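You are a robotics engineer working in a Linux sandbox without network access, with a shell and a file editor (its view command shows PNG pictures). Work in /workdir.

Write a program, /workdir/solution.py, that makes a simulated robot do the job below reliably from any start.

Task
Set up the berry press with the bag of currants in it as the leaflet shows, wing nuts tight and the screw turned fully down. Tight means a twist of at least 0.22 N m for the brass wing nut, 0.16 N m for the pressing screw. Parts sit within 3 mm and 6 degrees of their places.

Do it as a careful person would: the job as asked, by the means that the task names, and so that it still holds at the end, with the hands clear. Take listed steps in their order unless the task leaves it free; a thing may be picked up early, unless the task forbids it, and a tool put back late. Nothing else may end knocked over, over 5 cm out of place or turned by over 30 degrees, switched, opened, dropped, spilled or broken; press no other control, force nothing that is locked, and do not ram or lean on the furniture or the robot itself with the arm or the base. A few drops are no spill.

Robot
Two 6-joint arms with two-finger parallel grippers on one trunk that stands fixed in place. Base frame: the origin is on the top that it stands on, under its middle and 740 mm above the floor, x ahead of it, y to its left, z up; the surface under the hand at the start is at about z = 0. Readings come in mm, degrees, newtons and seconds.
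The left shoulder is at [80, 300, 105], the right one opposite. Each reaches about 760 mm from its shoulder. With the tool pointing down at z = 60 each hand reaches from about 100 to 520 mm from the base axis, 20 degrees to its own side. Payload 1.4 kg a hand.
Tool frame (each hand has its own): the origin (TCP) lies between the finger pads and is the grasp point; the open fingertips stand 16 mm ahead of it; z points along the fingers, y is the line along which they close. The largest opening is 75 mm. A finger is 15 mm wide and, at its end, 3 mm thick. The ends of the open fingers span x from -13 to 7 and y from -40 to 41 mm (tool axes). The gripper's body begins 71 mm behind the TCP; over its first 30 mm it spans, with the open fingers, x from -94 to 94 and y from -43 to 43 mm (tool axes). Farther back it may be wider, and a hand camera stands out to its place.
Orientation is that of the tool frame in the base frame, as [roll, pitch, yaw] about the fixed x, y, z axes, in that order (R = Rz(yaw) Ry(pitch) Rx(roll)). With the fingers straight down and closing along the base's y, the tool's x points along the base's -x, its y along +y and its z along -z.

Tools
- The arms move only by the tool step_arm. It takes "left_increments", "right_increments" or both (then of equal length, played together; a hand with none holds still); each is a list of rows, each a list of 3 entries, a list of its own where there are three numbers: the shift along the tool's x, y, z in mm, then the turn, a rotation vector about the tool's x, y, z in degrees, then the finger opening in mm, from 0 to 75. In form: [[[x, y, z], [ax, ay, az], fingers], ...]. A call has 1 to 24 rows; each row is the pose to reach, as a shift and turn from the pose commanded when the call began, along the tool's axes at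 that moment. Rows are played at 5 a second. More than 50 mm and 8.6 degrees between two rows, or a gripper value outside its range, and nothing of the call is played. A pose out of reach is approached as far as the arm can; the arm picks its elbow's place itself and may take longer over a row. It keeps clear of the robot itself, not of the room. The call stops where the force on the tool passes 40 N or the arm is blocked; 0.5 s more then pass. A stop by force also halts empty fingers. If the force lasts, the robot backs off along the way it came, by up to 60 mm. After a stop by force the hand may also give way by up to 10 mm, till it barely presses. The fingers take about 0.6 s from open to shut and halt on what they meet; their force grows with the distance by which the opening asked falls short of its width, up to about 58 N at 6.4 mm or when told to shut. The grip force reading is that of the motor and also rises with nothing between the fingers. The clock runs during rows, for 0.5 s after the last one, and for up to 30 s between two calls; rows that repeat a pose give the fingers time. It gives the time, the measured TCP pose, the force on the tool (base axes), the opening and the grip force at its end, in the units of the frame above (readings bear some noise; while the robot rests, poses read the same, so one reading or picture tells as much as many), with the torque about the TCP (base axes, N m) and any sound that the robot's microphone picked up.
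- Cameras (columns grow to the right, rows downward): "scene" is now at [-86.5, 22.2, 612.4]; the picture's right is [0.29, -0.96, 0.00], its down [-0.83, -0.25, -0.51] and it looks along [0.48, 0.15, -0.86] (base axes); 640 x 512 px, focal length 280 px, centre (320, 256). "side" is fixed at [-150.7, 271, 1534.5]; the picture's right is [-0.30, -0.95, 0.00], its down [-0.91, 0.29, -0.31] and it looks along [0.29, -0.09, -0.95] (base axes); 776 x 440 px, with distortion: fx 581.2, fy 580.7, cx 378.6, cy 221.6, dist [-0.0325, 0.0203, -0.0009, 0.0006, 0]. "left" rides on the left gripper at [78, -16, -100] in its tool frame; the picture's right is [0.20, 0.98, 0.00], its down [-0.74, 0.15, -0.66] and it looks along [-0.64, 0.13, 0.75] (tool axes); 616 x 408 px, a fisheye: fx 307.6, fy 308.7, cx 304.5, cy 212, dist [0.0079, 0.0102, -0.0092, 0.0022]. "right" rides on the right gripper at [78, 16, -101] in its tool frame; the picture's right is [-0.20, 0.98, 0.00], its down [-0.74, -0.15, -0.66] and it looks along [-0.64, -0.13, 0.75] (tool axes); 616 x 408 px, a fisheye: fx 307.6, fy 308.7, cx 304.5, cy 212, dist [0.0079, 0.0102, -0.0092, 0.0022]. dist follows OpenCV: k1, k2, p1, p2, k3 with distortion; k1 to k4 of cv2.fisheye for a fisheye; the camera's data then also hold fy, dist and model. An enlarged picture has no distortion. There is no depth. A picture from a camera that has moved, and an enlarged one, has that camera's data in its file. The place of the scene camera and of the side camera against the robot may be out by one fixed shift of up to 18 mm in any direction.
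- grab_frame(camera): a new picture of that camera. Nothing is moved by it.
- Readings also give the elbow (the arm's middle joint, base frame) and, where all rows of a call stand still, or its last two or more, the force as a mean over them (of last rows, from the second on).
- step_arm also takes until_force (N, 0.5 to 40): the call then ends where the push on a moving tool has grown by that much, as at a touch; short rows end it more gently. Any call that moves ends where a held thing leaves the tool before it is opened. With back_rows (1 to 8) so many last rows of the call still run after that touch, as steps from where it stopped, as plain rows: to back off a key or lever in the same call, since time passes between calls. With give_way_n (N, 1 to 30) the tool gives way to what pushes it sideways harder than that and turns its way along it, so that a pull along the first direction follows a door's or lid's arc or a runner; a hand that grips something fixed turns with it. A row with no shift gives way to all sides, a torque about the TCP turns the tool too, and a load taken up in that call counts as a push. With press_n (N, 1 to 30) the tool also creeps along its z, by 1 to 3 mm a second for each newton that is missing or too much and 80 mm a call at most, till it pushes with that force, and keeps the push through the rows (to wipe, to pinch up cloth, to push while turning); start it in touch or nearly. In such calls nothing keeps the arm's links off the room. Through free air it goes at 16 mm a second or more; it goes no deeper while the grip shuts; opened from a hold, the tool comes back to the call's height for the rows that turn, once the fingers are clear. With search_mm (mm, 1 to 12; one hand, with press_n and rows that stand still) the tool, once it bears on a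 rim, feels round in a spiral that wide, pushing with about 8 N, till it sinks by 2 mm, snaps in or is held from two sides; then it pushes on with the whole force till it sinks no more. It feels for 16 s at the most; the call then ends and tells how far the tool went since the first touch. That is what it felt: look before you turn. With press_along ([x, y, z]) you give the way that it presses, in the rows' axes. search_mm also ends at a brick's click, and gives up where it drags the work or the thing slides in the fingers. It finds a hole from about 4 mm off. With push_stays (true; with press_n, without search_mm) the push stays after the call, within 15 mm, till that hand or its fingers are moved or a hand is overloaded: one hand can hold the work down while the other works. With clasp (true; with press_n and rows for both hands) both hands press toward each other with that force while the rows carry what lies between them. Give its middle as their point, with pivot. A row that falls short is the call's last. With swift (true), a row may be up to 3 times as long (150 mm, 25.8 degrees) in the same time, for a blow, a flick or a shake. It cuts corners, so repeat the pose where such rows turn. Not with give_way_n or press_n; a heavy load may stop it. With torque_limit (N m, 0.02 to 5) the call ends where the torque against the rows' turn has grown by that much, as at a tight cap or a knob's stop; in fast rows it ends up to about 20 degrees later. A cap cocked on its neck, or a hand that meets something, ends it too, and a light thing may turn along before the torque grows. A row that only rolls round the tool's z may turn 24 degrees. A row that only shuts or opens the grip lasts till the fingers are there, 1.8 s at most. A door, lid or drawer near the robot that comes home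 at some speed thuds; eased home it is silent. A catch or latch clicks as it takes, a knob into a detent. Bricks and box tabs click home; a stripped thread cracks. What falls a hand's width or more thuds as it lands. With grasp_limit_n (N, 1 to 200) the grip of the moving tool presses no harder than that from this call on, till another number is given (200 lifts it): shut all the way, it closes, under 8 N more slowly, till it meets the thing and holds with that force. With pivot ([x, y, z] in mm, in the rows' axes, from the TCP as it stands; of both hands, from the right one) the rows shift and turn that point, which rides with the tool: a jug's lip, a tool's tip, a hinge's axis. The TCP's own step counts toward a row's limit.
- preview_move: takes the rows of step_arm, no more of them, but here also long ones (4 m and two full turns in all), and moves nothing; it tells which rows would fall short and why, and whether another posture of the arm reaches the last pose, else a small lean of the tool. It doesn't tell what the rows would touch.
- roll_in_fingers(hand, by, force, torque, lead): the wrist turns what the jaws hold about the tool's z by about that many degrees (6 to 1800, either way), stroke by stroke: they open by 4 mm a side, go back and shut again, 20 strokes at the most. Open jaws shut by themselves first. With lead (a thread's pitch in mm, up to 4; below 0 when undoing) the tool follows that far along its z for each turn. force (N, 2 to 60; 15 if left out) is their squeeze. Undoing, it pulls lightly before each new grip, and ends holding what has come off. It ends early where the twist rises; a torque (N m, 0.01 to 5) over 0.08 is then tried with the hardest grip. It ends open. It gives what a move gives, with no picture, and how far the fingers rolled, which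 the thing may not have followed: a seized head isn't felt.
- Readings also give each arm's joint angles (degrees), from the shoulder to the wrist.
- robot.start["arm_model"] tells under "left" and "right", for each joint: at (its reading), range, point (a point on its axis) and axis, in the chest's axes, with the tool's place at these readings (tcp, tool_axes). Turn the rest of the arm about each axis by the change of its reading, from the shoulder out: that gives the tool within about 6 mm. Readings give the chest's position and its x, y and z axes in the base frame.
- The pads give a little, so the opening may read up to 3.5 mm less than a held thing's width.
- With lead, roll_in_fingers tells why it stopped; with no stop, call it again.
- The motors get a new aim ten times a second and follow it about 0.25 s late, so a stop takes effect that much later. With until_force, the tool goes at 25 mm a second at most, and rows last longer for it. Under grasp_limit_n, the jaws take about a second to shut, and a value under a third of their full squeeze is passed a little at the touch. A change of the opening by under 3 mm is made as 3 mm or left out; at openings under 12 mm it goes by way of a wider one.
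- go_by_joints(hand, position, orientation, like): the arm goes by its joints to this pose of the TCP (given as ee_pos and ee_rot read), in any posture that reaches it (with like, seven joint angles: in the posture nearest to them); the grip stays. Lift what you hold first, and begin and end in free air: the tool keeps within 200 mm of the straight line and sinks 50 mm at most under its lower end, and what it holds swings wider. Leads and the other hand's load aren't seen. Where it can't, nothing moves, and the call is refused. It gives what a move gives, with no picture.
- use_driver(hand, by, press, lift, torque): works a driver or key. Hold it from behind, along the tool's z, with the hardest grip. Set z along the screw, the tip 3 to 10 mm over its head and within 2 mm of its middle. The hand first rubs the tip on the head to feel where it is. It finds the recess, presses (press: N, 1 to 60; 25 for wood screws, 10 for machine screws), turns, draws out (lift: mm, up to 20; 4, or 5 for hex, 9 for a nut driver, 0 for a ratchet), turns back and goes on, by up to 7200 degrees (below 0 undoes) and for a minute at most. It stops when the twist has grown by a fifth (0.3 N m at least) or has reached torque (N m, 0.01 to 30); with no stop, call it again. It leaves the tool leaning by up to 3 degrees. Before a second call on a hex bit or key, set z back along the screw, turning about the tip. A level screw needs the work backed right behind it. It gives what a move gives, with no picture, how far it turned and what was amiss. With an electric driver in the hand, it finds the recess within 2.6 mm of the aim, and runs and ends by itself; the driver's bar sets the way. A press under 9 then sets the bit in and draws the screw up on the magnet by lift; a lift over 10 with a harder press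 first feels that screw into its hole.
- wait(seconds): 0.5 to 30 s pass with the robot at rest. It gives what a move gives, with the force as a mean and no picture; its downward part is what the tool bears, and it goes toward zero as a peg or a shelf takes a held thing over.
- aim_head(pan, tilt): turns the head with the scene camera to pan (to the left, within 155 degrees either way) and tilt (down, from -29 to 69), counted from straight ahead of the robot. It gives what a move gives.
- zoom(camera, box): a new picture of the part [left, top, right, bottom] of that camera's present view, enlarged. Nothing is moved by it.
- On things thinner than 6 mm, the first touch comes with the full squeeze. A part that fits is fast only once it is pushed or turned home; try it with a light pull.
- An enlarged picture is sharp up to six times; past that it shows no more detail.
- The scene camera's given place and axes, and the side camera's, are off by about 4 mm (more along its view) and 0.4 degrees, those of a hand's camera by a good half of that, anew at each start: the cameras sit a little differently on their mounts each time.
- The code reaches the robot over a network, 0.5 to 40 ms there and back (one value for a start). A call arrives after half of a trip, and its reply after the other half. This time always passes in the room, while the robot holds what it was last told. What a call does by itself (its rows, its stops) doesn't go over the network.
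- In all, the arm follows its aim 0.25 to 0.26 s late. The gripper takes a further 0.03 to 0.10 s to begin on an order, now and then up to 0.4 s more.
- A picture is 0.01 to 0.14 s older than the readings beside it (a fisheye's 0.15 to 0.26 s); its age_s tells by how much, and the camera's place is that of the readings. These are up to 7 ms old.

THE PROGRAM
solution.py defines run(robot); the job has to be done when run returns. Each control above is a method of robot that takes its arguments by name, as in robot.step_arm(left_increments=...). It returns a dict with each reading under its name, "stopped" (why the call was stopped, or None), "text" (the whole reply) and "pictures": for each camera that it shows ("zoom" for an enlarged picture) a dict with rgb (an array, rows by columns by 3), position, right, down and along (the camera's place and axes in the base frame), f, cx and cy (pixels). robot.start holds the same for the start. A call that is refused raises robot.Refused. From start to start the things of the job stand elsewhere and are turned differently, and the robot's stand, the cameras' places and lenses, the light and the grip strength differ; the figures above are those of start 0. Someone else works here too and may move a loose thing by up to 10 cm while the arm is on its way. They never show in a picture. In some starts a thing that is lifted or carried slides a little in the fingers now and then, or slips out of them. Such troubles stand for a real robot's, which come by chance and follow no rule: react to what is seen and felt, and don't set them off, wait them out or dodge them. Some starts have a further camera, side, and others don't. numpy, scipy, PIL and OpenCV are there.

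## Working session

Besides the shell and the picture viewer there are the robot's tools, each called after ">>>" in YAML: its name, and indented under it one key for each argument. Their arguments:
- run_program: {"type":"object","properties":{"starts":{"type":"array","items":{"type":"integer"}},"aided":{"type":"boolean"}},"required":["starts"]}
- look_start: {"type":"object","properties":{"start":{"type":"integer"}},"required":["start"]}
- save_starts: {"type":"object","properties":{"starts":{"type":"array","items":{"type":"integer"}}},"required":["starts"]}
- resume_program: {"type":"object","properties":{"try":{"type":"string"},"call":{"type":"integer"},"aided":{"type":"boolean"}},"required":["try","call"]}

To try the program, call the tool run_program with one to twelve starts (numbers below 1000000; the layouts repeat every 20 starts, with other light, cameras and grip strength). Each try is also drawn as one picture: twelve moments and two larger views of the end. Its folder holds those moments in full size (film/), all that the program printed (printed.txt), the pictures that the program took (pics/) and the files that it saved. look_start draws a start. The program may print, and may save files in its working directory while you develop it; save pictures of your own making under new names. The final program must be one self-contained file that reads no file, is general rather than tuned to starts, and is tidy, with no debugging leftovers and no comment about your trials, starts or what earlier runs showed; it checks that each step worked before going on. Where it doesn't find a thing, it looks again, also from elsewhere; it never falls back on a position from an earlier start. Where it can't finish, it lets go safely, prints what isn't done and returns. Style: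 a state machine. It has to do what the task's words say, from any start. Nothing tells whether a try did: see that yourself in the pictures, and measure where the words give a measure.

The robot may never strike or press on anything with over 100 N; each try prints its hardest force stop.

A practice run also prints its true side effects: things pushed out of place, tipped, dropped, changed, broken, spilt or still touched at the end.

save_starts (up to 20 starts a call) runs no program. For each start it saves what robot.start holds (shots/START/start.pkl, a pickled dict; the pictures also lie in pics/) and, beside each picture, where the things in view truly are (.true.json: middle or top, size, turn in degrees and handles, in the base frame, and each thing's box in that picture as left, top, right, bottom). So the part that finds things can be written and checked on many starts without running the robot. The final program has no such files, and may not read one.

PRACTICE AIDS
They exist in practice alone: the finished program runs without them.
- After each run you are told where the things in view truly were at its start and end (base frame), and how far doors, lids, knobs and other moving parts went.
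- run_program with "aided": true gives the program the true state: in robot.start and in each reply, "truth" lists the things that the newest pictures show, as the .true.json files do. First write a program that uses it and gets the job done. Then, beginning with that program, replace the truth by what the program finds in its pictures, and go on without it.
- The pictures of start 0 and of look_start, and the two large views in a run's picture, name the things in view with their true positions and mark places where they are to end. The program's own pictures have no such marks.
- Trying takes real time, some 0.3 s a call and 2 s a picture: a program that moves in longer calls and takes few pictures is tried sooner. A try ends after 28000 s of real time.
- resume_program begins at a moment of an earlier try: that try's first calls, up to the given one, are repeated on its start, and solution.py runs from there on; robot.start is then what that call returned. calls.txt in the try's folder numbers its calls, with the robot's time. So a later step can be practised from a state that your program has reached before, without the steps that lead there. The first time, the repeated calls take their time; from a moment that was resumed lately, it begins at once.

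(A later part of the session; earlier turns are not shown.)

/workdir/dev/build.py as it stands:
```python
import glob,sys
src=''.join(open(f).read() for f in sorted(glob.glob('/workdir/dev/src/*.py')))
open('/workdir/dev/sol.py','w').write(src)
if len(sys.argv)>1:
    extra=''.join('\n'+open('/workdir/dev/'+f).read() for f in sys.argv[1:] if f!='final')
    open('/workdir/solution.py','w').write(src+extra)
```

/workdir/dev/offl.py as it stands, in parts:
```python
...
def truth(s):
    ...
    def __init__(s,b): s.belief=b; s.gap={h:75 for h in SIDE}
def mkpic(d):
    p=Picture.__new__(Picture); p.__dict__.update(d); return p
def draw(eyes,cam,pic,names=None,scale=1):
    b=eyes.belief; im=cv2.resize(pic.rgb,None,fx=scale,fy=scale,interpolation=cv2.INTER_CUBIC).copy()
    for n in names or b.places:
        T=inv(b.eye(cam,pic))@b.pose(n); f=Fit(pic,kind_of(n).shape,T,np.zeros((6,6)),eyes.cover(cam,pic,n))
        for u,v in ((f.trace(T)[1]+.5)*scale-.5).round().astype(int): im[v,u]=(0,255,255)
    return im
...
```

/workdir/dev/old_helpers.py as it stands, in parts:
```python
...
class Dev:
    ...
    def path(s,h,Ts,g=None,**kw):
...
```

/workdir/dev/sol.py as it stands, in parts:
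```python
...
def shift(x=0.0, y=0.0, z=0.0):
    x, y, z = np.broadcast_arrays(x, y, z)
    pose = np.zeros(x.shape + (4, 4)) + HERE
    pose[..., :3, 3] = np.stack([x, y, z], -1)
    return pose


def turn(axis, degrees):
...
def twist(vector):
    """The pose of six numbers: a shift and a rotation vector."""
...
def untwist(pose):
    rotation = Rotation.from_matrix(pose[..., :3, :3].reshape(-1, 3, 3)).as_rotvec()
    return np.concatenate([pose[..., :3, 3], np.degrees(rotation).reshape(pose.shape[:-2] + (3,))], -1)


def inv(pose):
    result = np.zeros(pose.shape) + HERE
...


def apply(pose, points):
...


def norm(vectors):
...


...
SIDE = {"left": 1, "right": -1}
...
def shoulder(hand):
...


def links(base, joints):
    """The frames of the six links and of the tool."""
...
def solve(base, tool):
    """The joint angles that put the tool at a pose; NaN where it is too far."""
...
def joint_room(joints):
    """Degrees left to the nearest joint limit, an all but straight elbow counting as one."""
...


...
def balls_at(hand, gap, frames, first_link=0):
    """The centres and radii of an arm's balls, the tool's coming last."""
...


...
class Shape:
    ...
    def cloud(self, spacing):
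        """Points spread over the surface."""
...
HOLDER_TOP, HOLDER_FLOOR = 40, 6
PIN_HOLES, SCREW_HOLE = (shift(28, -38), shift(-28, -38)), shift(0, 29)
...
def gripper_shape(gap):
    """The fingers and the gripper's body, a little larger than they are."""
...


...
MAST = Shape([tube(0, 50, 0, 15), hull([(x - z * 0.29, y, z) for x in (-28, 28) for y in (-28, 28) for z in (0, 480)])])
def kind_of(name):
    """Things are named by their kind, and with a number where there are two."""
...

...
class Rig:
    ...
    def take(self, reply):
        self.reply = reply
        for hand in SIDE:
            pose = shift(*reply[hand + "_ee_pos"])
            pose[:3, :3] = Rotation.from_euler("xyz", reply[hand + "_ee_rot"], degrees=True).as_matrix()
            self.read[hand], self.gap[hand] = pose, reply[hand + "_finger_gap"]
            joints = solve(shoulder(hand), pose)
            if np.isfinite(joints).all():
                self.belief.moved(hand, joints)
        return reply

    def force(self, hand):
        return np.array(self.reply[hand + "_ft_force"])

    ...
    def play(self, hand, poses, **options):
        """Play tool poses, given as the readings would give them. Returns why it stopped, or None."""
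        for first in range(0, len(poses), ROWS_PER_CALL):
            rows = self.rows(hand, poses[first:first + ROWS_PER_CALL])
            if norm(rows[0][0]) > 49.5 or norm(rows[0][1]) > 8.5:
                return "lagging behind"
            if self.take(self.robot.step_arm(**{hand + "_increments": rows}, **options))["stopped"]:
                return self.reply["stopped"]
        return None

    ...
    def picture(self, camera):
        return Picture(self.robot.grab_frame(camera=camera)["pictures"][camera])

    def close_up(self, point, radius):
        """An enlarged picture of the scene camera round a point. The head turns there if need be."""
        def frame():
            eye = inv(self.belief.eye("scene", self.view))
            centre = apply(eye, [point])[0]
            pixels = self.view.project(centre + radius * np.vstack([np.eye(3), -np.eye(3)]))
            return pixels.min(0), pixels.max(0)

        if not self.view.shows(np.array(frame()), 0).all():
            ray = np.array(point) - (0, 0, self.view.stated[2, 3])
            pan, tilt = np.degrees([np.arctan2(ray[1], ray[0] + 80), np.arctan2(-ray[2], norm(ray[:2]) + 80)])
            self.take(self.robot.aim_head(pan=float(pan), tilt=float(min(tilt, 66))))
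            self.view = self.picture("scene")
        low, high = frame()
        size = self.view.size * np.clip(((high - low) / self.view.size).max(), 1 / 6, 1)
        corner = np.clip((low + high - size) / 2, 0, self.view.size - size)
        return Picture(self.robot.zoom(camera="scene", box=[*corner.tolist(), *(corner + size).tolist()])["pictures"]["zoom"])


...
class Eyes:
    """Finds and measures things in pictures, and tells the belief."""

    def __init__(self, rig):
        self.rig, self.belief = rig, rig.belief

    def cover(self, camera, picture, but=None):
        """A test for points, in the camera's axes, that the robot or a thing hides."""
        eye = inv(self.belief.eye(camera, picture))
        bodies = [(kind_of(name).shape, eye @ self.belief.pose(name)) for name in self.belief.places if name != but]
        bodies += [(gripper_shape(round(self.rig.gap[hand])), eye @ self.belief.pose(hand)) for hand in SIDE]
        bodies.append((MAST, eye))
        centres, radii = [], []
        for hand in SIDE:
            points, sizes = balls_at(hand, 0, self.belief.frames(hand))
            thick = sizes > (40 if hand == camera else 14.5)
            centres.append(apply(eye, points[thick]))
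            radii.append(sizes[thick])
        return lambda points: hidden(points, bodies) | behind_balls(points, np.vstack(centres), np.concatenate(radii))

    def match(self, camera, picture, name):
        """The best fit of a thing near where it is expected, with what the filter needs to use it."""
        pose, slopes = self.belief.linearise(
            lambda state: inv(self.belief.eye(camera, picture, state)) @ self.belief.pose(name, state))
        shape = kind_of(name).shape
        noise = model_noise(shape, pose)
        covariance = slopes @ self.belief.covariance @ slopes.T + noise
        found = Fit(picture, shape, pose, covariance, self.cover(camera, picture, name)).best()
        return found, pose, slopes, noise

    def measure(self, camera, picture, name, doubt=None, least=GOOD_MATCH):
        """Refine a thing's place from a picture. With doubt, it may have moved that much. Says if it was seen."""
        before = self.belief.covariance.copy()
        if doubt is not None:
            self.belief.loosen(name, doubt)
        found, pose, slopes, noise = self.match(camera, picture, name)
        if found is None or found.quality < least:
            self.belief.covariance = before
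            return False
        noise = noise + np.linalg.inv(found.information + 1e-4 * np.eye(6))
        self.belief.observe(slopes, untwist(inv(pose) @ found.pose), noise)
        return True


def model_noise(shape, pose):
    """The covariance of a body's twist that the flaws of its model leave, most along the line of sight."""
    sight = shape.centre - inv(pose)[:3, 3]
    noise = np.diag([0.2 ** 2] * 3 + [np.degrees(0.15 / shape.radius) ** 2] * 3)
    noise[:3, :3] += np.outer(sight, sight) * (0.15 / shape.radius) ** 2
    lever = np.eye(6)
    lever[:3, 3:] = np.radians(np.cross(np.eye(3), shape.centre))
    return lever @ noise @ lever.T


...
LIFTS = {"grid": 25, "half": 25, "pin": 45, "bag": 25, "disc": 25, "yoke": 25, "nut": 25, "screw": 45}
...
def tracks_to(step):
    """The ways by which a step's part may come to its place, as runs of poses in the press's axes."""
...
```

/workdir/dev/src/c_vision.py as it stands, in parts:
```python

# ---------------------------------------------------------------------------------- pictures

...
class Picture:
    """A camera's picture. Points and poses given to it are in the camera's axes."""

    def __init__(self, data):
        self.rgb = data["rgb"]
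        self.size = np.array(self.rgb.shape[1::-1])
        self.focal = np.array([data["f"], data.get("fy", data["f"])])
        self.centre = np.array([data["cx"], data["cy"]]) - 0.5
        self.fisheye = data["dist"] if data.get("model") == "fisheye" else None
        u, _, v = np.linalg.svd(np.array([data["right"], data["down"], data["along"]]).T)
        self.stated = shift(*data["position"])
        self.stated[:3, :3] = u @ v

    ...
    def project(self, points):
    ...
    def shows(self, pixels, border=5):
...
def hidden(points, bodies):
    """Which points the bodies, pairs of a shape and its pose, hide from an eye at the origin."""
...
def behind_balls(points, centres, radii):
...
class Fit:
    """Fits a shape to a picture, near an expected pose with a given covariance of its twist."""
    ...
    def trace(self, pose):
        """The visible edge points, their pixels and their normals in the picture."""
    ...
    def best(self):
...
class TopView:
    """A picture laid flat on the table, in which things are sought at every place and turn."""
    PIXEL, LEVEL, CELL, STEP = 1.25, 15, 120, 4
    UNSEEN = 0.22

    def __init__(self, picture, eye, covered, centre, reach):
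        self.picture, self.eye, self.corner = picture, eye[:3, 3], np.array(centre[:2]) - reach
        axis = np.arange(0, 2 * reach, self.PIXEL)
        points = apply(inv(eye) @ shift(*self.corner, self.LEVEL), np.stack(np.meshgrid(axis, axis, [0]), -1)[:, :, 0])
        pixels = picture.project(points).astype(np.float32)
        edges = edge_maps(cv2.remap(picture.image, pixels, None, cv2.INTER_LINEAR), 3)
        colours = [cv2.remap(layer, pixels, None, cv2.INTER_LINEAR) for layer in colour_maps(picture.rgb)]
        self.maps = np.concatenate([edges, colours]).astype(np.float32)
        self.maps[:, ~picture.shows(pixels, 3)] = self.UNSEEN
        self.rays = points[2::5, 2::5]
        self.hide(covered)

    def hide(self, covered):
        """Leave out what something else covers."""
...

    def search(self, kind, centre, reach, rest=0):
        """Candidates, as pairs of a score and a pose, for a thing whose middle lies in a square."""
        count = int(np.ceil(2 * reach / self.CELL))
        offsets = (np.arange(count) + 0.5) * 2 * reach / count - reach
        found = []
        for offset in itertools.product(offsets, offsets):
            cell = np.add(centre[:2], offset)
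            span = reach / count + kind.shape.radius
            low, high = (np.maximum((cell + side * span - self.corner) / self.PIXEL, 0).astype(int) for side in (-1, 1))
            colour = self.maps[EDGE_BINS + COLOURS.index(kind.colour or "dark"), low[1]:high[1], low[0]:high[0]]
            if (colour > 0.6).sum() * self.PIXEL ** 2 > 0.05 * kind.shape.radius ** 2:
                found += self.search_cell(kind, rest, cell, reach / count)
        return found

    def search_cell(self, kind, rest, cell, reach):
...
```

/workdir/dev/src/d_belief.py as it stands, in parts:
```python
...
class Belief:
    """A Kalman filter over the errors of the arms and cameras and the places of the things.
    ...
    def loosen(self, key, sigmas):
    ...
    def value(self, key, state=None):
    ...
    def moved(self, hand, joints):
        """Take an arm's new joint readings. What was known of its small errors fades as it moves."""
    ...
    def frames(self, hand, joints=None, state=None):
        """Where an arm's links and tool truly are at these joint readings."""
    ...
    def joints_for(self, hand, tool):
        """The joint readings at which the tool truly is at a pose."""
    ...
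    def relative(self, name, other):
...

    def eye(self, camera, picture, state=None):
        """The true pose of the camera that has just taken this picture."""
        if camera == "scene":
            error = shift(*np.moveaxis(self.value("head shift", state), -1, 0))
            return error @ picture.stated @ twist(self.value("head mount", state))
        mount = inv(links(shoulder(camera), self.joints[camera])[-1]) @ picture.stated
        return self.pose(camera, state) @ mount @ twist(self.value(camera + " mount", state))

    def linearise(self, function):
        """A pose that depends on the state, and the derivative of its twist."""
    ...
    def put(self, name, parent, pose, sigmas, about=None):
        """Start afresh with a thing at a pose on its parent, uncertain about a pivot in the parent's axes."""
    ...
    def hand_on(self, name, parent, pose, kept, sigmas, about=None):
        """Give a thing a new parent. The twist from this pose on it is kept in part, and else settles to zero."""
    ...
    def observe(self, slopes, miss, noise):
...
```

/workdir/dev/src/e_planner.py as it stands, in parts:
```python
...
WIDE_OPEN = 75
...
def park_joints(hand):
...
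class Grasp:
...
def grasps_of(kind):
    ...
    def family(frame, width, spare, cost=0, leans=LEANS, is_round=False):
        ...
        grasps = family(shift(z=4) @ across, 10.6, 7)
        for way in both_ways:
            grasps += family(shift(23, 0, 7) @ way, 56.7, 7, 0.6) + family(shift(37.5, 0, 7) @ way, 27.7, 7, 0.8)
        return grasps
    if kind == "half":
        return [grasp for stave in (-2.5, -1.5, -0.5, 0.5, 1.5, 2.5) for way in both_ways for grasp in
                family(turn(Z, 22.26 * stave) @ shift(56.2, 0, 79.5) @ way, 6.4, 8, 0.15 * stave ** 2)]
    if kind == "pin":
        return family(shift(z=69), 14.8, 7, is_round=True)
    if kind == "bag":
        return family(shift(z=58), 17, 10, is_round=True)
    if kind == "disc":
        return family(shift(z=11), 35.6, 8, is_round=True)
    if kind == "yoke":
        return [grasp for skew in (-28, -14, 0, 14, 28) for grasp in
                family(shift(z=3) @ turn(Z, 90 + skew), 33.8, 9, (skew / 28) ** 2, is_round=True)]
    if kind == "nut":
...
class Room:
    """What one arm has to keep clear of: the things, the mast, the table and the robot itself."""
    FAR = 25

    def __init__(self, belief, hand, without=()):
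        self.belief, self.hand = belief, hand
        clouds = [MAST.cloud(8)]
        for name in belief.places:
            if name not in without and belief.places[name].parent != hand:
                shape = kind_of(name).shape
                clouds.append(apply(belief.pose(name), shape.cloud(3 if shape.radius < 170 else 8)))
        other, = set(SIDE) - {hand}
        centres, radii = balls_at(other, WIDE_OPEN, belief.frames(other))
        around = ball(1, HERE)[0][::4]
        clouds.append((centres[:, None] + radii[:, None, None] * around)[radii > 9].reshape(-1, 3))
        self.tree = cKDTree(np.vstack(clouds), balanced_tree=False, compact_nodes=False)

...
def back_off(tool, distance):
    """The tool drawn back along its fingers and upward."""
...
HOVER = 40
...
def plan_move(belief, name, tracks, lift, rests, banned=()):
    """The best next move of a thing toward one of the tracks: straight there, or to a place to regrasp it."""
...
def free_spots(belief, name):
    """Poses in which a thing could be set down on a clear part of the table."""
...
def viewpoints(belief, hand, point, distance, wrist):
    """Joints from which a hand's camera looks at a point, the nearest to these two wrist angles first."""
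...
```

View /workdir/m.png

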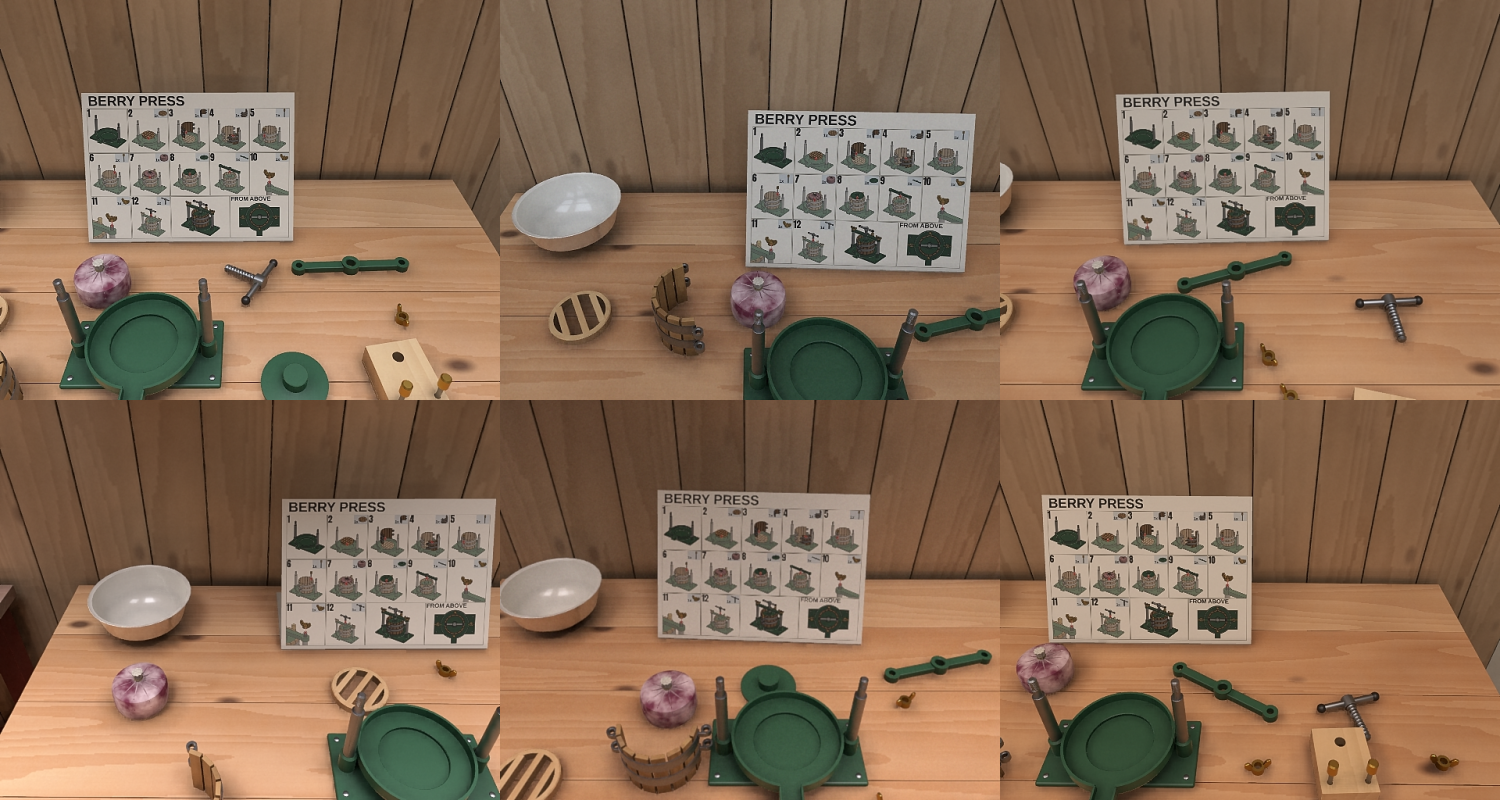

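```bash
cd /workdir/dev; export OMP_NUM_THREADS=1; python3 - <<'E'
import re
p='src/c_vision.py'; s=open(p).read()
s=s.replace('''    """A picture laid flat on the table, in which things are sought at every place and turn."""''','''    """A picture laid flat on the table, in which things are sought at every place and turn within a square."""''')
s=s.replace('''    def __init__(self, picture, eye, covered, centre, reach):
        self.picture, self.eye, self.corner = picture, eye[:3, 3], np.array(centre[:2]) - reach
        axis = np.arange(0, 2 * reach, self.PIXEL)
''','''    def __init__(self, picture, eye, covered, centre, reach, margin):
        self.picture, self.eye, self.centre, self.reach = picture, eye[:3, 3], np.array(centre[:2]), reach
        self.corner = self.centre - reach - margin
        axis = np.arange(0, 2 * (reach + margin), self.PIXEL)
''')
s=s.replace('''    def search(self, kind, centre, reach, rest=0):
        """Candidates, as pairs of a score and a pose, for a thing whose middle lies in a square."""
        count = int(np.ceil(2 * reach / self.CELL))
        offsets = (np.arange(count) + 0.5) * 2 * reach / count - reach
        found = []
        for offset in itertools.product(offsets, offsets):
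            cell = np.add(centre[:2], offset)
            span = reach / count + kind.shape.radius
''','''    def search(self, kind, rest):
        """Candidates for a thing, as pairs of a score and a pose."""
        count = int(np.ceil(2 * self.reach / self.CELL))
        offsets = (np.arange(count) + 0.5) * 2 * self.reach / count - self.reach
        found = []
        for offset in itertools.product(offsets, offsets):
            cell = self.centre + offset
            span = self.reach / count + kind.shape.radius
''').replace("self.search_cell(kind, rest, cell, reach / count)","self.search_cell(kind, rest, cell, self.reach / count)")
s=s.replace('''    def __init__(self, data):
        self.rgb = data["rgb"]
''','''    def __init__(self, camera, data):
        self.camera, self.rgb = camera, data["rgb"]
''')
open(p,'w').write(s)

p='src/d_belief.py'; s=open(p).read()
s=s.replace('''    def eye(self, camera, picture, state=None):
        """The true pose of the camera that has just taken this picture."""
''','''    def middle(self, name):
        return apply(self.pose(name), [kind_of(name).shape.centre])[0]

    def held_by(self, hand):
        return next((name for name, place in self.places.items() if place.parent == hand), None)

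    def eye(self, picture, state=None):
        """The true pose of the camera that has just taken this picture."""
        camera = picture.camera
''')
open(p,'w').write(s)

p='src/e_planner.py'; s=open(p).read()
s=s.replace('''    """What one arm has to keep clear of: the things, the mast, the table and the robot itself."""''','''    """What one arm has to keep clear of: the things, the mast, the table, itself and the other arm, parked."""''')
s=s.replace("belief.frames(other))","belief.frames(other, park_joints(other)))")
s=s.replace("belief.places[name].parent != hand:","belief.places[name].parent not in SIDE:")
s=s.replace('return family(shift(z=69), 14.8, 7, is_round=True)','return family(shift(z=70), 14.8, 7, is_round=True)')
open(p,'w').write(s)
E
cat > src/f_rig.py <<'E'


# ---------------------------------------------------------------------------------- the robot

ROW_SHIFT, ROW_TURN, ROWS_PER_CALL, ROWS_PER_SECOND = 48, 8.3, 24, 5


class Trouble(Exception):
    """Something did not go as it should."""


class Rig:
    """The robot's controls. Every reply's readings go to the belief."""

    def __init__(self, robot, belief):
        self.robot, self.belief = robot, belief
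        self.reply, self.read, self.gap = None, {}, {}
        self.asked_gap = dict.fromkeys(SIDE, WIDE_OPEN)
        self.take(robot.start)
        self.view = Picture("scene", robot.start["pictures"]["scene"])

    def take(self, reply):
        self.reply = reply
        for hand in SIDE:
            pose = shift(*reply[hand + "_ee_pos"])
            pose[:3, :3] = Rotation.from_euler("xyz", reply[hand + "_ee_rot"], degrees=True).as_matrix()
            self.read[hand], self.gap[hand] = pose, reply[hand + "_finger_gap"]
            joints = solve(shoulder(hand), pose)
            if np.isfinite(joints).all():
                self.belief.moved(hand, joints)
        return reply

    def force(self, hand):
        return np.array(self.reply[hand + "_ft_force"])

    def rows(self, hand, poses):
        gap = float(self.asked_gap[hand])
        return [[row[:3], row[3:], gap] for row in untwist(inv(self.read[hand]) @ poses).tolist()]

    def play(self, hand, poses, **options):
        """Play tool poses, given as the readings would give them. Returns why it stopped, or None."""
        if not np.isfinite(poses).all():
            raise Trouble("a pose is out of reach")
        while len(poses):
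            first = untwist(inv(self.read[hand]) @ poses[0])
            share = max(norm(first[:3]) / ROW_SHIFT, norm(first[3:]) / ROW_TURN)
            if share > 2:
                return "lagging behind"
            if share > 1:
                poses = np.concatenate([[self.read[hand] @ twist(first / 2)], poses])
            rows, poses = self.rows(hand, poses[:ROWS_PER_CALL]), poses[ROWS_PER_CALL:]
            if self.take(self.robot.step_arm(**{hand + "_increments": rows}, **options))["stopped"]:
                return self.reply["stopped"]
        return None

    def travel(self, hand, waypoints, stride=ROW_SHIFT):
        """Move along straight lines in joint space through the waypoints."""
        poses = []
        for start, end in itertools.pairwise([self.belief.joints[hand], *waypoints]):
            fine = links(shoulder(hand), np.linspace(start, end, 60))[-1]
            moves = untwist(inv(fine[:-1]) @ fine[1:])
            rows = np.r_[0, np.cumsum(np.maximum(norm(moves[:, :3]) / stride, norm(moves[:, 3:]) / ROW_TURN) + 1e-9)]
            shares = np.interp(np.linspace(0, rows[-1], int(1.1 * rows[-1]) + 2)[1:], rows, np.linspace(0, 1, 60))
            poses += list(links(shoulder(hand), start + shares[:, None] * (end - start))[-1])
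        stopped = self.play(hand, np.array(poses + poses[-1:]))
        if stopped:
            raise Trouble(f"the {hand} arm was stopped: {stopped}")

    def go(self, hand, joints):
        """Move to these joint readings by a way that is clear for the arm and for what it holds."""
        held = self.belief.held_by(hand)
        load = apply(self.belief.relative(held, hand), kind_of(held).shape.cloud(7)) if held else None
        gap = self.gap[hand] if held else self.asked_gap[hand]
        route = Room(self.belief, hand).route(joints, gap, load) if joint_room(joints) > 0 else None
        if route is None:
            raise Trouble(f"there is no clear way for the {hand} arm")
        self.travel(hand, route, 32 if held else ROW_SHIFT)

    def parked(self, hand):
        return norm(self.belief.joints[hand] - park_joints(hand)) < 10

    def park(self, hand):
        if not self.parked(hand):
            self.go(hand, park_joints(hand))

    def readings_for(self, hand, tools):
        return links(shoulder(hand), self.belief.joints_for(hand, tools))[-1]

    def glide(self, hand, tool, speed=60, **options):
        """Move the tool straight to a true pose. Returns why it stopped, or None."""
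        start = self.belief.pose(hand)
        step = untwist(inv(start) @ tool)
        count = int(max(norm(step[:3]) * ROWS_PER_SECOND / speed, norm(step[3:]) / 5)) + 1
        shares = np.r_[np.linspace(0, 1, count + 1)[1:], 1]
        return self.play(hand, self.readings_for(hand, start @ twist(shares[:, None] * step)), **options)

    def grip(self, hand, gap, rows=1, **options):
        self.asked_gap[hand] = gap
        self.play(hand, np.array([self.read[hand]] * rows), **options)
        return self.gap[hand]

    def picture(self, camera):
        return Picture(camera, self.robot.grab_frame(camera=camera)["pictures"][camera])

    def close_up(self, point, radius):
        """An enlarged picture of the scene camera round a point. The head turns there if need be."""
        def frame():
            centre = apply(inv(self.belief.eye(self.view)), [point])[0]
            pixels = self.view.project(centre + radius * np.vstack([np.eye(3), -np.eye(3)]))
            return pixels.min(0), pixels.max(0)

        if not self.view.shows(np.array(frame()), 0).all():
            ray = np.array(point) - (0, 0, self.view.stated[2, 3])
            pan, tilt = np.degrees([np.arctan2(ray[1], ray[0] + 80), np.arctan2(-ray[2], norm(ray[:2]) + 80)])
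            self.take(self.robot.aim_head(pan=float(pan), tilt=float(min(tilt, 66))))
            self.view = self.picture("scene")
        low, high = frame()
        size = self.view.size * np.clip(((high - low) / self.view.size).max(), 1 / 6, 1)
        corner = np.clip((low + high - size) / 2, 0, self.view.size - size)
        reply = self.robot.zoom(camera="scene", box=[*corner.tolist(), *(corner + size).tolist()])
        return Picture("scene", reply["pictures"]["zoom"])
E
cat > src/g_eyes.py <<'E'


# ---------------------------------------------------------------------------------- seeing

GOOD_MATCH, SURE_MATCH = 0.42, 0.55


def model_noise(shape, pose):
    """The covariance of a body's twist that the flaws of its model leave, most along the line of sight."""
    sight = shape.centre - inv(pose)[:3, 3]
    noise = np.diag([0.2 ** 2] * 3 + [np.degrees(0.15 / shape.radius) ** 2] * 3)
    noise[:3, :3] += np.outer(sight, sight) * (0.15 / shape.radius) ** 2
    lever = np.eye(6)
    lever[:3, 3:] = np.radians(np.cross(np.eye(3), shape.centre))
    return lever @ noise @ lever.T


def on_top(name, spread, turned):
    """The sigmas of a thing that can slide on what it stands on."""
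    return np.array([spread, spread, 0, 0, 0, turned if kind_of(name).period else 0])


class Eyes:
    """Finds and measures things in pictures, and tells the belief."""

    def __init__(self, rig):
        self.rig, self.belief = rig, rig.belief

    def cover(self, picture, but=None):
        """A test for points, in the camera's axes, that the robot or a thing hides."""
        eye = inv(self.belief.eye(picture))
        bodies = [(kind_of(name).shape, eye @ self.belief.pose(name)) for name in self.belief.places if name != but]
        bodies += [(gripper_shape(round(self.rig.gap[hand])), eye @ self.belief.pose(hand)) for hand in SIDE]
        bodies.append((MAST, eye))
        centres, radii = [], []
        for hand in SIDE:
            points, sizes = balls_at(hand, 0, self.belief.frames(hand))
            thick = sizes > (40 if hand == picture.camera else 14.5)
            centres.append(apply(eye, points[thick]))
            radii.append(sizes[thick])
        return lambda points: hidden(points, bodies) | behind_balls(points, np.vstack(centres), np.concatenate(radii))

    def match(self, picture, name):
        """The best fit of a thing near where it is expected, with what the filter needs to use it."""
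        pose, slopes = self.belief.linearise(
            lambda state: inv(self.belief.eye(picture, state)) @ self.belief.pose(name, state))
        shape = kind_of(name).shape
        noise = model_noise(shape, pose)
        covariance = slopes @ self.belief.covariance @ slopes.T + noise
        return Fit(picture, shape, pose, covariance, self.cover(picture, name)).best(), pose, slopes, noise

    def measure(self, picture, name, doubt=None, least=GOOD_MATCH):
        """Refine a thing's place from a picture. With doubt, it may have moved that much. Says if it was seen."""
        before = self.belief.covariance.copy()
        if doubt is not None:
            self.belief.loosen(name, doubt)
        found, pose, slopes, noise = self.match(picture, name)
        if found is None or found.quality < least:
            self.belief.covariance = before
            return False
        noise = noise + np.linalg.inv(found.information + 1e-4 * np.eye(6))
        self.belief.observe(slopes, untwist(inv(pose) @ found.pose), noise)
        return True

    def glance(self, name, doubt=None, least=GOOD_MATCH):
        """Measure a thing in a close-up of the scene camera."""
        picture = self.rig.close_up(self.belief.middle(name), kind_of(name).shape.radius + 25)
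        return self.measure(picture, name, doubt, least)

    def top_view(self, picture, centre, reach, margin=180):
        return TopView(picture, self.belief.eye(picture), self.cover(picture), centre, reach, margin)

    def identify(self, name, views):
        """Place a thing where it best matches the views of the table. Says if it was found."""
        kind = kind_of(name)
        candidates = [(score, pose, view.picture) for view in views
                      for rest in range(len(kind.rests)) for score, pose in view.search(kind, rest) if score > 0.3]
        matches = []
        for score, pose, picture in sorted(candidates, key=lambda candidate: -candidate[0])[:5]:
            self.belief.put(name, "table", pose, on_top(name, 5, 5))
            found = self.match(picture, name)[0]
            if found and found.quality >= SURE_MATCH:
                matches.append((score + found.quality, pose, picture))
        if not matches:
            self.belief.places.pop(name, None)
            return False
        _, pose, picture = max(matches, key=lambda match: match[0])
        self.belief.put(name, "table", pose, on_top(name, 5, 5))
        self.measure(picture, name)
        for view in views:
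            body = (kind.shape, inv(self.belief.eye(view.picture)) @ self.belief.pose(name))
            view.hide(lambda points: hidden(points, [body]))
        return True

    def stand_in_holder(self, name, hole, yaw=0):
        self.belief.put(name, "holder", hole @ shift(z=HOLDER_FLOOR) @ turn(Z, yaw),
                        (0.4, 0.4, 0.3, 1.5, 1.5, 12 if kind_of(name).period else 0), hole @ shift(z=HOLDER_TOP / 2))

    def look_into_holder(self):
        """Find the pins in their holes, and the screw if it stands in its own."""
        picture = self.rig.close_up(self.belief.middle("holder") + (0, 0, 20), 100)
        for name, hole in zip(("pin 1", "pin 2"), PIN_HOLES):
            self.stand_in_holder(name, hole)
        qualities = {}
        for yaw in range(0, 180, 30):
            self.stand_in_holder("screw", SCREW_HOLE, yaw)
            found = self.match(picture, "screw")[0]
            qualities[yaw] = found.quality if found else 0
        self.stand_in_holder("screw", SCREW_HOLE, max(qualities, key=qualities.get))
        if not self.measure(picture, "screw", least=SURE_MATCH):
            del self.belief.places["screw"]
        for name in ("holder", "pin 1", "pin 2"):
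            self.measure(picture, name)

    def survey(self):
        """Set the scene camera right by the arms' feet, then find the things on the table."""
        for hand in SIDE:
            self.belief.put("foot " + hand, "table", shift(*shoulder(hand)[:2, 3]), np.zeros(6))
            self.glance("foot " + hand)
        far = [self.top_view(self.rig.close_up((700, y, 60), 420), (800, y), 300, 500) for y in (-300, 300)]
        views = [self.top_view(self.rig.close_up((x, y, 20), 230), (x, y), 150)
                 for y in range(600, -601, -300) for x in (190, 490)]
        for name in ("leaflet", "basin"):
            self.identify(name, far)
        for name in ("press", "holder", "half 1", "half 2", "bag", "disc", "yoke", "grid", "screw", "nut 1", "nut 2"):
            if name not in self.belief.places and self.identify(name, views) and name == "holder":
                self.look_into_holder()
E
cat > src/i_job.py <<'E'


# ---------------------------------------------------------------------------------- the job

STEPS = ("grid", "left half", "right half", "front pin", "back pin", "bag", "disc", "yoke", "left nut", "right nut", "screw")
PARTS = ("grid", "half 1", "half 2", "pin 1", "pin 2", "bag", "disc", "yoke", "nut 1", "nut 2", "screw")
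SLIP = np.array([1.5, 0.2, 1.5, 0.5, 3, 0.5])


class Job:
    """The state machine. Each state is a method that returns the next one."""

    def __init__(self, robot):
        self.belief = Belief()
        self.rig = Rig(robot, self.belief)
        self.eyes = Eyes(self.rig)
        self.done = {}
        self.name = self.move = self.base = None

    @property
    def step(self):
        return STEPS[len(self.done)]

    @property
    def hand(self):
        return self.move.hand

    def run(self):
        state = self.begin
        while state:
            state = state()

    def begin(self):
        for hand in SIDE:
            self.rig.travel(hand, [self.belief.joints[hand] - (0, 30, 0, 0, 0, 0), park_joints(hand)])
        self.eyes.survey()
        return self.calibrate

    def calibrate(self):
        """Learn each arm's errors by looking at the press in different postures."""
        for hand in reversed(SIDE):
            for wrist in ((0, 0), (40, 70), (-40, 70), (-40, -70), (40, -70)):
                for joints in viewpoints(self.belief, hand, self.belief.middle("press"), 270, wrist)[:1]:
                    self.rig.go(hand, joints)
                    self.eyes.measure(self.rig.picture(hand), "press")
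            if hand == "right":
                self.rig.park(hand)
        return self.plan

    def plan(self):
        if len(self.done) == len(STEPS):
            return None
        kind = self.step.split()[-1]
        tracks = self.belief.pose("press") @ tracks_to(self.step)
        moves = {name: plan_move(self.belief, name, tracks, LIFTS[kind], self.rests_for(name))
                 for name in PARTS if name.startswith(kind) and name not in self.done.values()}
        self.name = min((name for name in moves if moves[name]), key=lambda name: moves[name].cost)
        self.move = moves[self.name]
        self.base = "press" if self.move.final else "table"
        self.move.track = inv(self.belief.pose(self.base)) @ self.move.track
        place = self.belief.places[self.name]
        place.remainder = place.remainder @ self.move.symmetry
        return self.approach

    def rests_for(self, name):
        if name.startswith("pin"):
            return []
        if name == "screw":
            return self.belief.pose("holder") @ SCREW_HOLE @ shift(z=HOLDER_FLOOR) @ turn(Z, np.arange(0, 180, 20))
        return free_spots(self.belief, name)

    def grasping(self):
        return self.belief.pose(self.name) @ self.move.grasp.tool

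    def placing(self, pose):
        return self.belief.pose(self.base) @ pose @ self.belief.relative(self.hand, self.name)

    def approach(self):
        hand = self.hand
        self.rig.park(*set(SIDE) - {hand})
        self.rig.asked_gap[hand] = self.move.grasp.opening
        self.rig.go(hand, self.belief.joints_for(hand, back_off(self.grasping(), HOVER)))
        if not self.eyes.measure(self.rig.picture(hand), self.name, on_top(self.name, 2, 2)):
            raise Trouble("not seen")
        return self.grasp

    def grasp(self):
        hand, grasp = self.hand, self.move.grasp
        for distance in (16, 0):
            self.rig.glide(hand, back_off(self.grasping(), distance), 40)
            self.eyes.measure(self.rig.picture(hand), self.name)
        if norm(self.grasping()[:3, 3] - self.belief.pose(hand)[:3, 3]) > 1.2:
            self.rig.glide(hand, self.grasping())
        gap = self.rig.grip(hand, 0, 3, grasp_limit_n=30)
        if not grasp.width - 5 < gap < grasp.width + 3:
            raise Trouble("not gripped")
        self.belief.hand_on(self.name, hand, inv(grasp.tool), (1, 0, 1, 0, 1, grasp.round), (0.5, 0.3, 0.5, 1, 1, 1),
                            inv(grasp.tool) @ grasp.frame)
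        self.rig.glide(hand, shift(z=LIFTS[self.name.split()[0]]) @ self.belief.pose(hand))
        self.eyes.measure(self.rig.picture(hand), self.name, SLIP)
        return self.carry

    def look(self, doubt=None):
        picture = self.rig.picture(self.hand)
        seen = self.eyes.measure(picture, self.name, doubt)
        if self.base == "press":
            for name in ("press", *list(self.done.values())[-2:]):
                self.eyes.measure(picture, name)
        return seen

    def carry(self):
        self.rig.go(self.hand, self.belief.joints_for(self.hand, self.placing(self.move.track[0])))
        self.look(SLIP)
        return self.fit

    def fit(self):
        for pose in self.move.track[1:]:
            self.rig.glide(self.hand, self.placing(pose), 30)
            self.look(SLIP / 4)
        return self.release

    def release(self):
        hand, seat = self.hand, self.move.track[-1]
        self.rig.grip(hand, self.move.grasp.opening)
        self.belief.hand_on(self.name, self.base, seat, (1, 1, 0, 0, 0, 1), (1.5, 1.5, 1, 1, 1, 1))
        self.rig.glide(hand, back_off(self.belief.pose(hand), HOVER))
        self.look()
        if self.move.final:
            self.done[self.step] = self.name
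        return self.plan


def run(robot):
    Job(robot).run()
E
cat > x_dev.py <<'E'
# ======================= development hooks
import pickle as _pk, time as _tm, glob as _gl, os as _os, sys as _sys, types as _ty, traceback as _tb, json as _js
np.set_printoptions(precision=1,suppress=True,linewidth=200)
_CFG=_js.load(open('/workdir/dev/cfg.json'))
_LOG=open('log.txt','w',buffering=1); _S={'n':0,'t':0.,'pic':0}
def log(*a): print(f"[{_S['n']} {_S['t']:.0f}]",*a,file=_LOG)
def _f(v): return ' '.join(f'{x:.1f}' for x in v)
class _Proxy:
    def __init__(s,r): s._r=r; s.start=r.start; s.Refused=r.Refused
    def __getattr__(s,k):
        def call(**a):
            r=getattr(s._r,k)(**a); _S['n']+=1
            _S['t']=r.get('time',_S['t'])
            if r.get('truth'): _S['truth']=r['truth']
            if k not in('grab_frame','zoom','aim_head'):
                h=a.get('hand') or ('left' if 'left_increments' in a else 'right'); rows=a.get(h+'_increments')
                opt={x:y for x,y in a.items() if not x.endswith('increments')}
                extra=[l for l in r['text'].split('\n') if l and not l.startswith(('left_','right_','time','chest','head'))]
                log('  >',k,h[0],(f'{len(rows)}r {_f(rows[-1][0])} | {_f(rows[-1][1])} g{rows[-1][2]:.0f}' if rows else ''),opt or '','@',_f(r[h+'_ee_pos']),'F',_f(r[h+'_ft_force']),'M',r[h+'_moment'],'gap',r[h+'_finger_gap'],r[h+'_grasp_force'],r['stopped'] or '',' / '.join(extra)[:400])
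            return r
        return call
def _draw(eyes,pic,name,tag):
    b=eyes.belief; im=pic.rgb.copy()
    if name in b.places:
        T=inv(b.eye(pic))@b.pose(name); f=Fit(pic,kind_of(name).shape,T,np.zeros((6,6)),eyes.cover(pic,name))
        for u,v in f.trace(T)[1].round().astype(int): im[v,u]=(0,255,255)
    _os.makedirs('ov',exist_ok=True); cv2.imwrite(f"ov/{_S['n']:04d}_{name.replace(' ','')}_{tag}.jpg",im[:,:,::-1],[1,92])
_m0,_me0=Eyes.match,Eyes.measure
def _match(s,p,n):
    r=_m0(s,p,n); _S['m']=r; return r
def _measure(s,p,n,*a,**k):
    ok=_me0(s,p,n,*a,**k); f,pose=_S['m'][:2]; b=s.belief; par=b.places[n].parent
    c=shift(*kind_of(n).shape.centre)
    log('    see',p.camera[0],n,'OK' if ok else 'NO',f'q{f.quality:.2f} n{f.points} inn {_f(untwist(inv(pose@c)@f.pose@c))}' if f else '',f'| on {par} {_f(b.value(n))}',f"| press {_f(untwist(b.relative(n,'press')))}" if 'press' in b.places and n!='press' and norm(b.relative(n,'press')[:2,3])<125 else f'| at {_f(b.pose(n)[:3,3])}')
    if _CFG.get('draw'): _draw(s,p,n,'ok' if ok else 'no')
    return ok
Eyes.match,Eyes.measure=_match,_measure
class _P(_pk.Pickler):
    def persistent_id(s,o):
        if isinstance(o,_Proxy): return 'robot'
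        if isinstance(o,type) and globals().get(o.__name__) is o and o.__module__==__name__: return 'c:'+o.__name__
class _U(_pk.Unpickler):
    def persistent_load(s,i): return s.robot if i=='robot' else globals()[i[2:]]
def _save(job,state):
    _os.makedirs('st',exist_ok=True); rig=job.rig; reply=rig.reply; rig.reply={k:v for k,v in reply.items() if k!='pictures'}
    view=rig.view; v=Picture.__new__(Picture); v.__dict__.update({k:x for k,x in view.__dict__.items() if k not in('image','edges')}); v.rgb=None; rig.view=v
    with open(f"st/{_S['n']:04d}_{_S['t']:.2f}_{state}.pkl",'wb') as f: _P(f).dump(job)
    rig.reply,rig.view=reply,view
def _wrap_state(name):
    f0=getattr(Job,name)
    def f(s,*a):
        if not a and not _S.get('depth'):
            if _S.get('saved')!=_S['n']: _save(s,name); _S['saved']=_S['n']
            m=s.move
            log('==',name,'|',STEPS[len(s.done)] if len(s.done)<len(STEPS) else 'END',s.name,(f'{m.hand} lean {m.grasp.lean} w{m.grasp.width} cost {m.cost:.1f} final {m.final}' if m and name=='approach' else ''),f'wall {_tm.time()-_S["w"]:.0f}')
            if name=='plan' and len(s.done)>=_CFG.get('stop',99): return None
        try: return f0(s,*a)
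        except Trouble as e: log('!! Trouble',e); raise
    f.__name__=name; setattr(Job,name,f)
for _n in _CFG['states']:
    if hasattr(Job,_n): _wrap_state(_n)
def run(robot):
    _S['w']=_tm.time(); r=_Proxy(robot); t=robot.start['time']; _S['t']=t
    try:
        if t<0.5: job=Job(r); job.run()
        else:
            start=_os.getcwd().split('_start')[-1].split('_')[0]; best=None
            for f in sorted(_gl.glob(f'/workdir/runs/*_start{start}/st/*.pkl')+_gl.glob(f'/workdir/runs/*_start{start}_*/st/*.pkl')):
                n,tt,state=_os.path.basename(f)[:-4].split('_',2)
                if abs(float(tt)-t)<0.35:
                    u=_U(open(f,'rb')); u.robot=r; j=u.load()
                    d=sum(norm(j.rig.read[h][:3,3]-robot.start[h+'_ee_pos']) for h in SIDE if h+'_ee_pos' in robot.start)+abs(float(tt)-t)
                    if best is None or d<=best[0]: best=(d,f,j,int(n),state)
            d,f,job,_S['n'],state=best; log('resumed',f,d); state=_CFG.get('state') or state
            for k,v in _CFG.get('set',{}).items(): job.__dict__.setdefault(k,eval(v))
            job.begin=getattr(job,state) if hasattr(job,state) else _ty.MethodType(globals()[state],job); b=job.begin; del job.begin
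            Job.begin=lambda s:b(); job.run()
    except Exception: log(_tb.format_exc()); print(_tb.format_exc()[-300:])
    print('done',list(job.done),f"sim {_S['t']:.0f} wall {_tm.time()-_S['w']:.0f} calls {_S['n']}")
E
echo '{"draw":1,"stop":3,"states":["calibrate","plan","approach","grasp","carry","fit","release"]}' > cfg.json
python3 build.py x_dev.py
cat > offl2.py <<'E'
E
python3 - <<'E'
s=open('/workdir/dev/offl.py').read()
s=s.replace("def mkpic(d):\n    p=Picture.__new__(Picture); p.__dict__.update(d); return p","def mkpic(d):\n    p=Picture.__new__(Picture); p.__dict__.update(d); p.camera='scene'; return p")
s=s.replace("def draw(eyes,cam,pic","def draw(eyes,pic").replace("b.eye(cam,pic)","b.eye(pic)").replace("eyes.cover(cam,pic,n)","eyes.cover(pic,n)")
open('/workdir/dev/offl.py','w').write(s)
E
cat > t8.py <<'E'
from offl import *
import sys
for s in map(int,sys.argv[1:]):
    b,e,P=load(s); t0=time.time()
    def cu(pt,r):
        if pt[0]==700: return P['far']
        if abs(pt[0]-60)<1: return P[('foot',round(pt[1]))]
        return P[min((t for t in P if t[0]=='tile'),key=lambda t:np.hypot(t[1]-pt[0],t[2]-pt[1]))]
    e.rig.close_up=cu; e.survey(); tr=truth(s); out=[]
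    for n,T in tr.items():
        k=n.split()[0]; c=apply(T,[kind_of(n).shape.centre])[0]
        d=min([norm(b.middle(m)-c) for m in b.places if m.split()[0]==k],default=999); out.append(f'{n[:4]} {d:.0f}')
    print(s,' '.join(sorted(out)),len(b.places),round(time.time()-t0),flush=True)
E
python3 t8.py 0 1 2 3 4 6 7 8 10 13 15 17
```

```text
0 bag 3 disc 1 grid 4 half 2 half 2 hold 1 leaf 4 nut  0 nut  1 pin  1 pin  1 scre 1 yoke 1 16 11
1 bag 2 basi 3 disc 1 grid 2 half 1 half 2 hold 509 leaf 4 nut  1 nut  1 pin  546 pin  554 scre 4 yoke 2 17 10
2 bag 4 disc 2 grid 999 half 1 half 37 hold 3 leaf 5 nut  3 nut  4 pin  1 pin  2 scre 1 yoke 1 15 11
3 bag 4 basi 5 disc 2 grid 3 half 2 half 2 hold 1 leaf 4 nut  1 nut  2 pin  1 pin  1 scre 1 yoke 1 17 11
4 bag 3 disc 0 grid 2 half 1 half 2 hold 1 leaf 9 nut  2 nut  78 pin  1 pin  1 scre 2 yoke 2 16 11
6 bag 4 disc 1 grid 7 half 1 half 201 hold 1 nut  2 nut  2 pin  1 pin  1 scre 1 yoke 3 15 11
7 bag 3 basi 4 disc 1 grid 1 half 1 half 1 hold 2 nut  1 nut  1 pin  2 pin  3 scre 999 yoke 2 16 12
8 bag 8 disc 1 grid 999 half 1 half 4 hold 1 leaf 2 nut  2 nut  3 pin  1 pin  1 scre 2 yoke 3 15 11
10 bag 5 basi 4 disc 2 grid 3 half 2 half 3 hold 2 leaf 3 nut  2 nut  2 pin  1 pin  1 scre 1 yoke 3 17 11
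13 bag 4 basi 3 disc 4 grid 999 half 2 half 2 hold 1 leaf 5 nut  1 nut  1 pin  1 pin  2 scre 1 yoke 1 16 11
15 bag 1 basi 6 disc 0 grid 2 half 0 half 1 hold 999 leaf 6 nut  0 nut  323 pin  999 pin  999 scre 1 yoke 1 14 10
17 bag 4 disc 0 grid 1 half 1 half 179 hold 1 nut  1 nut  1 pin  1 pin  1 scre 1 yoke 2 15 10
```

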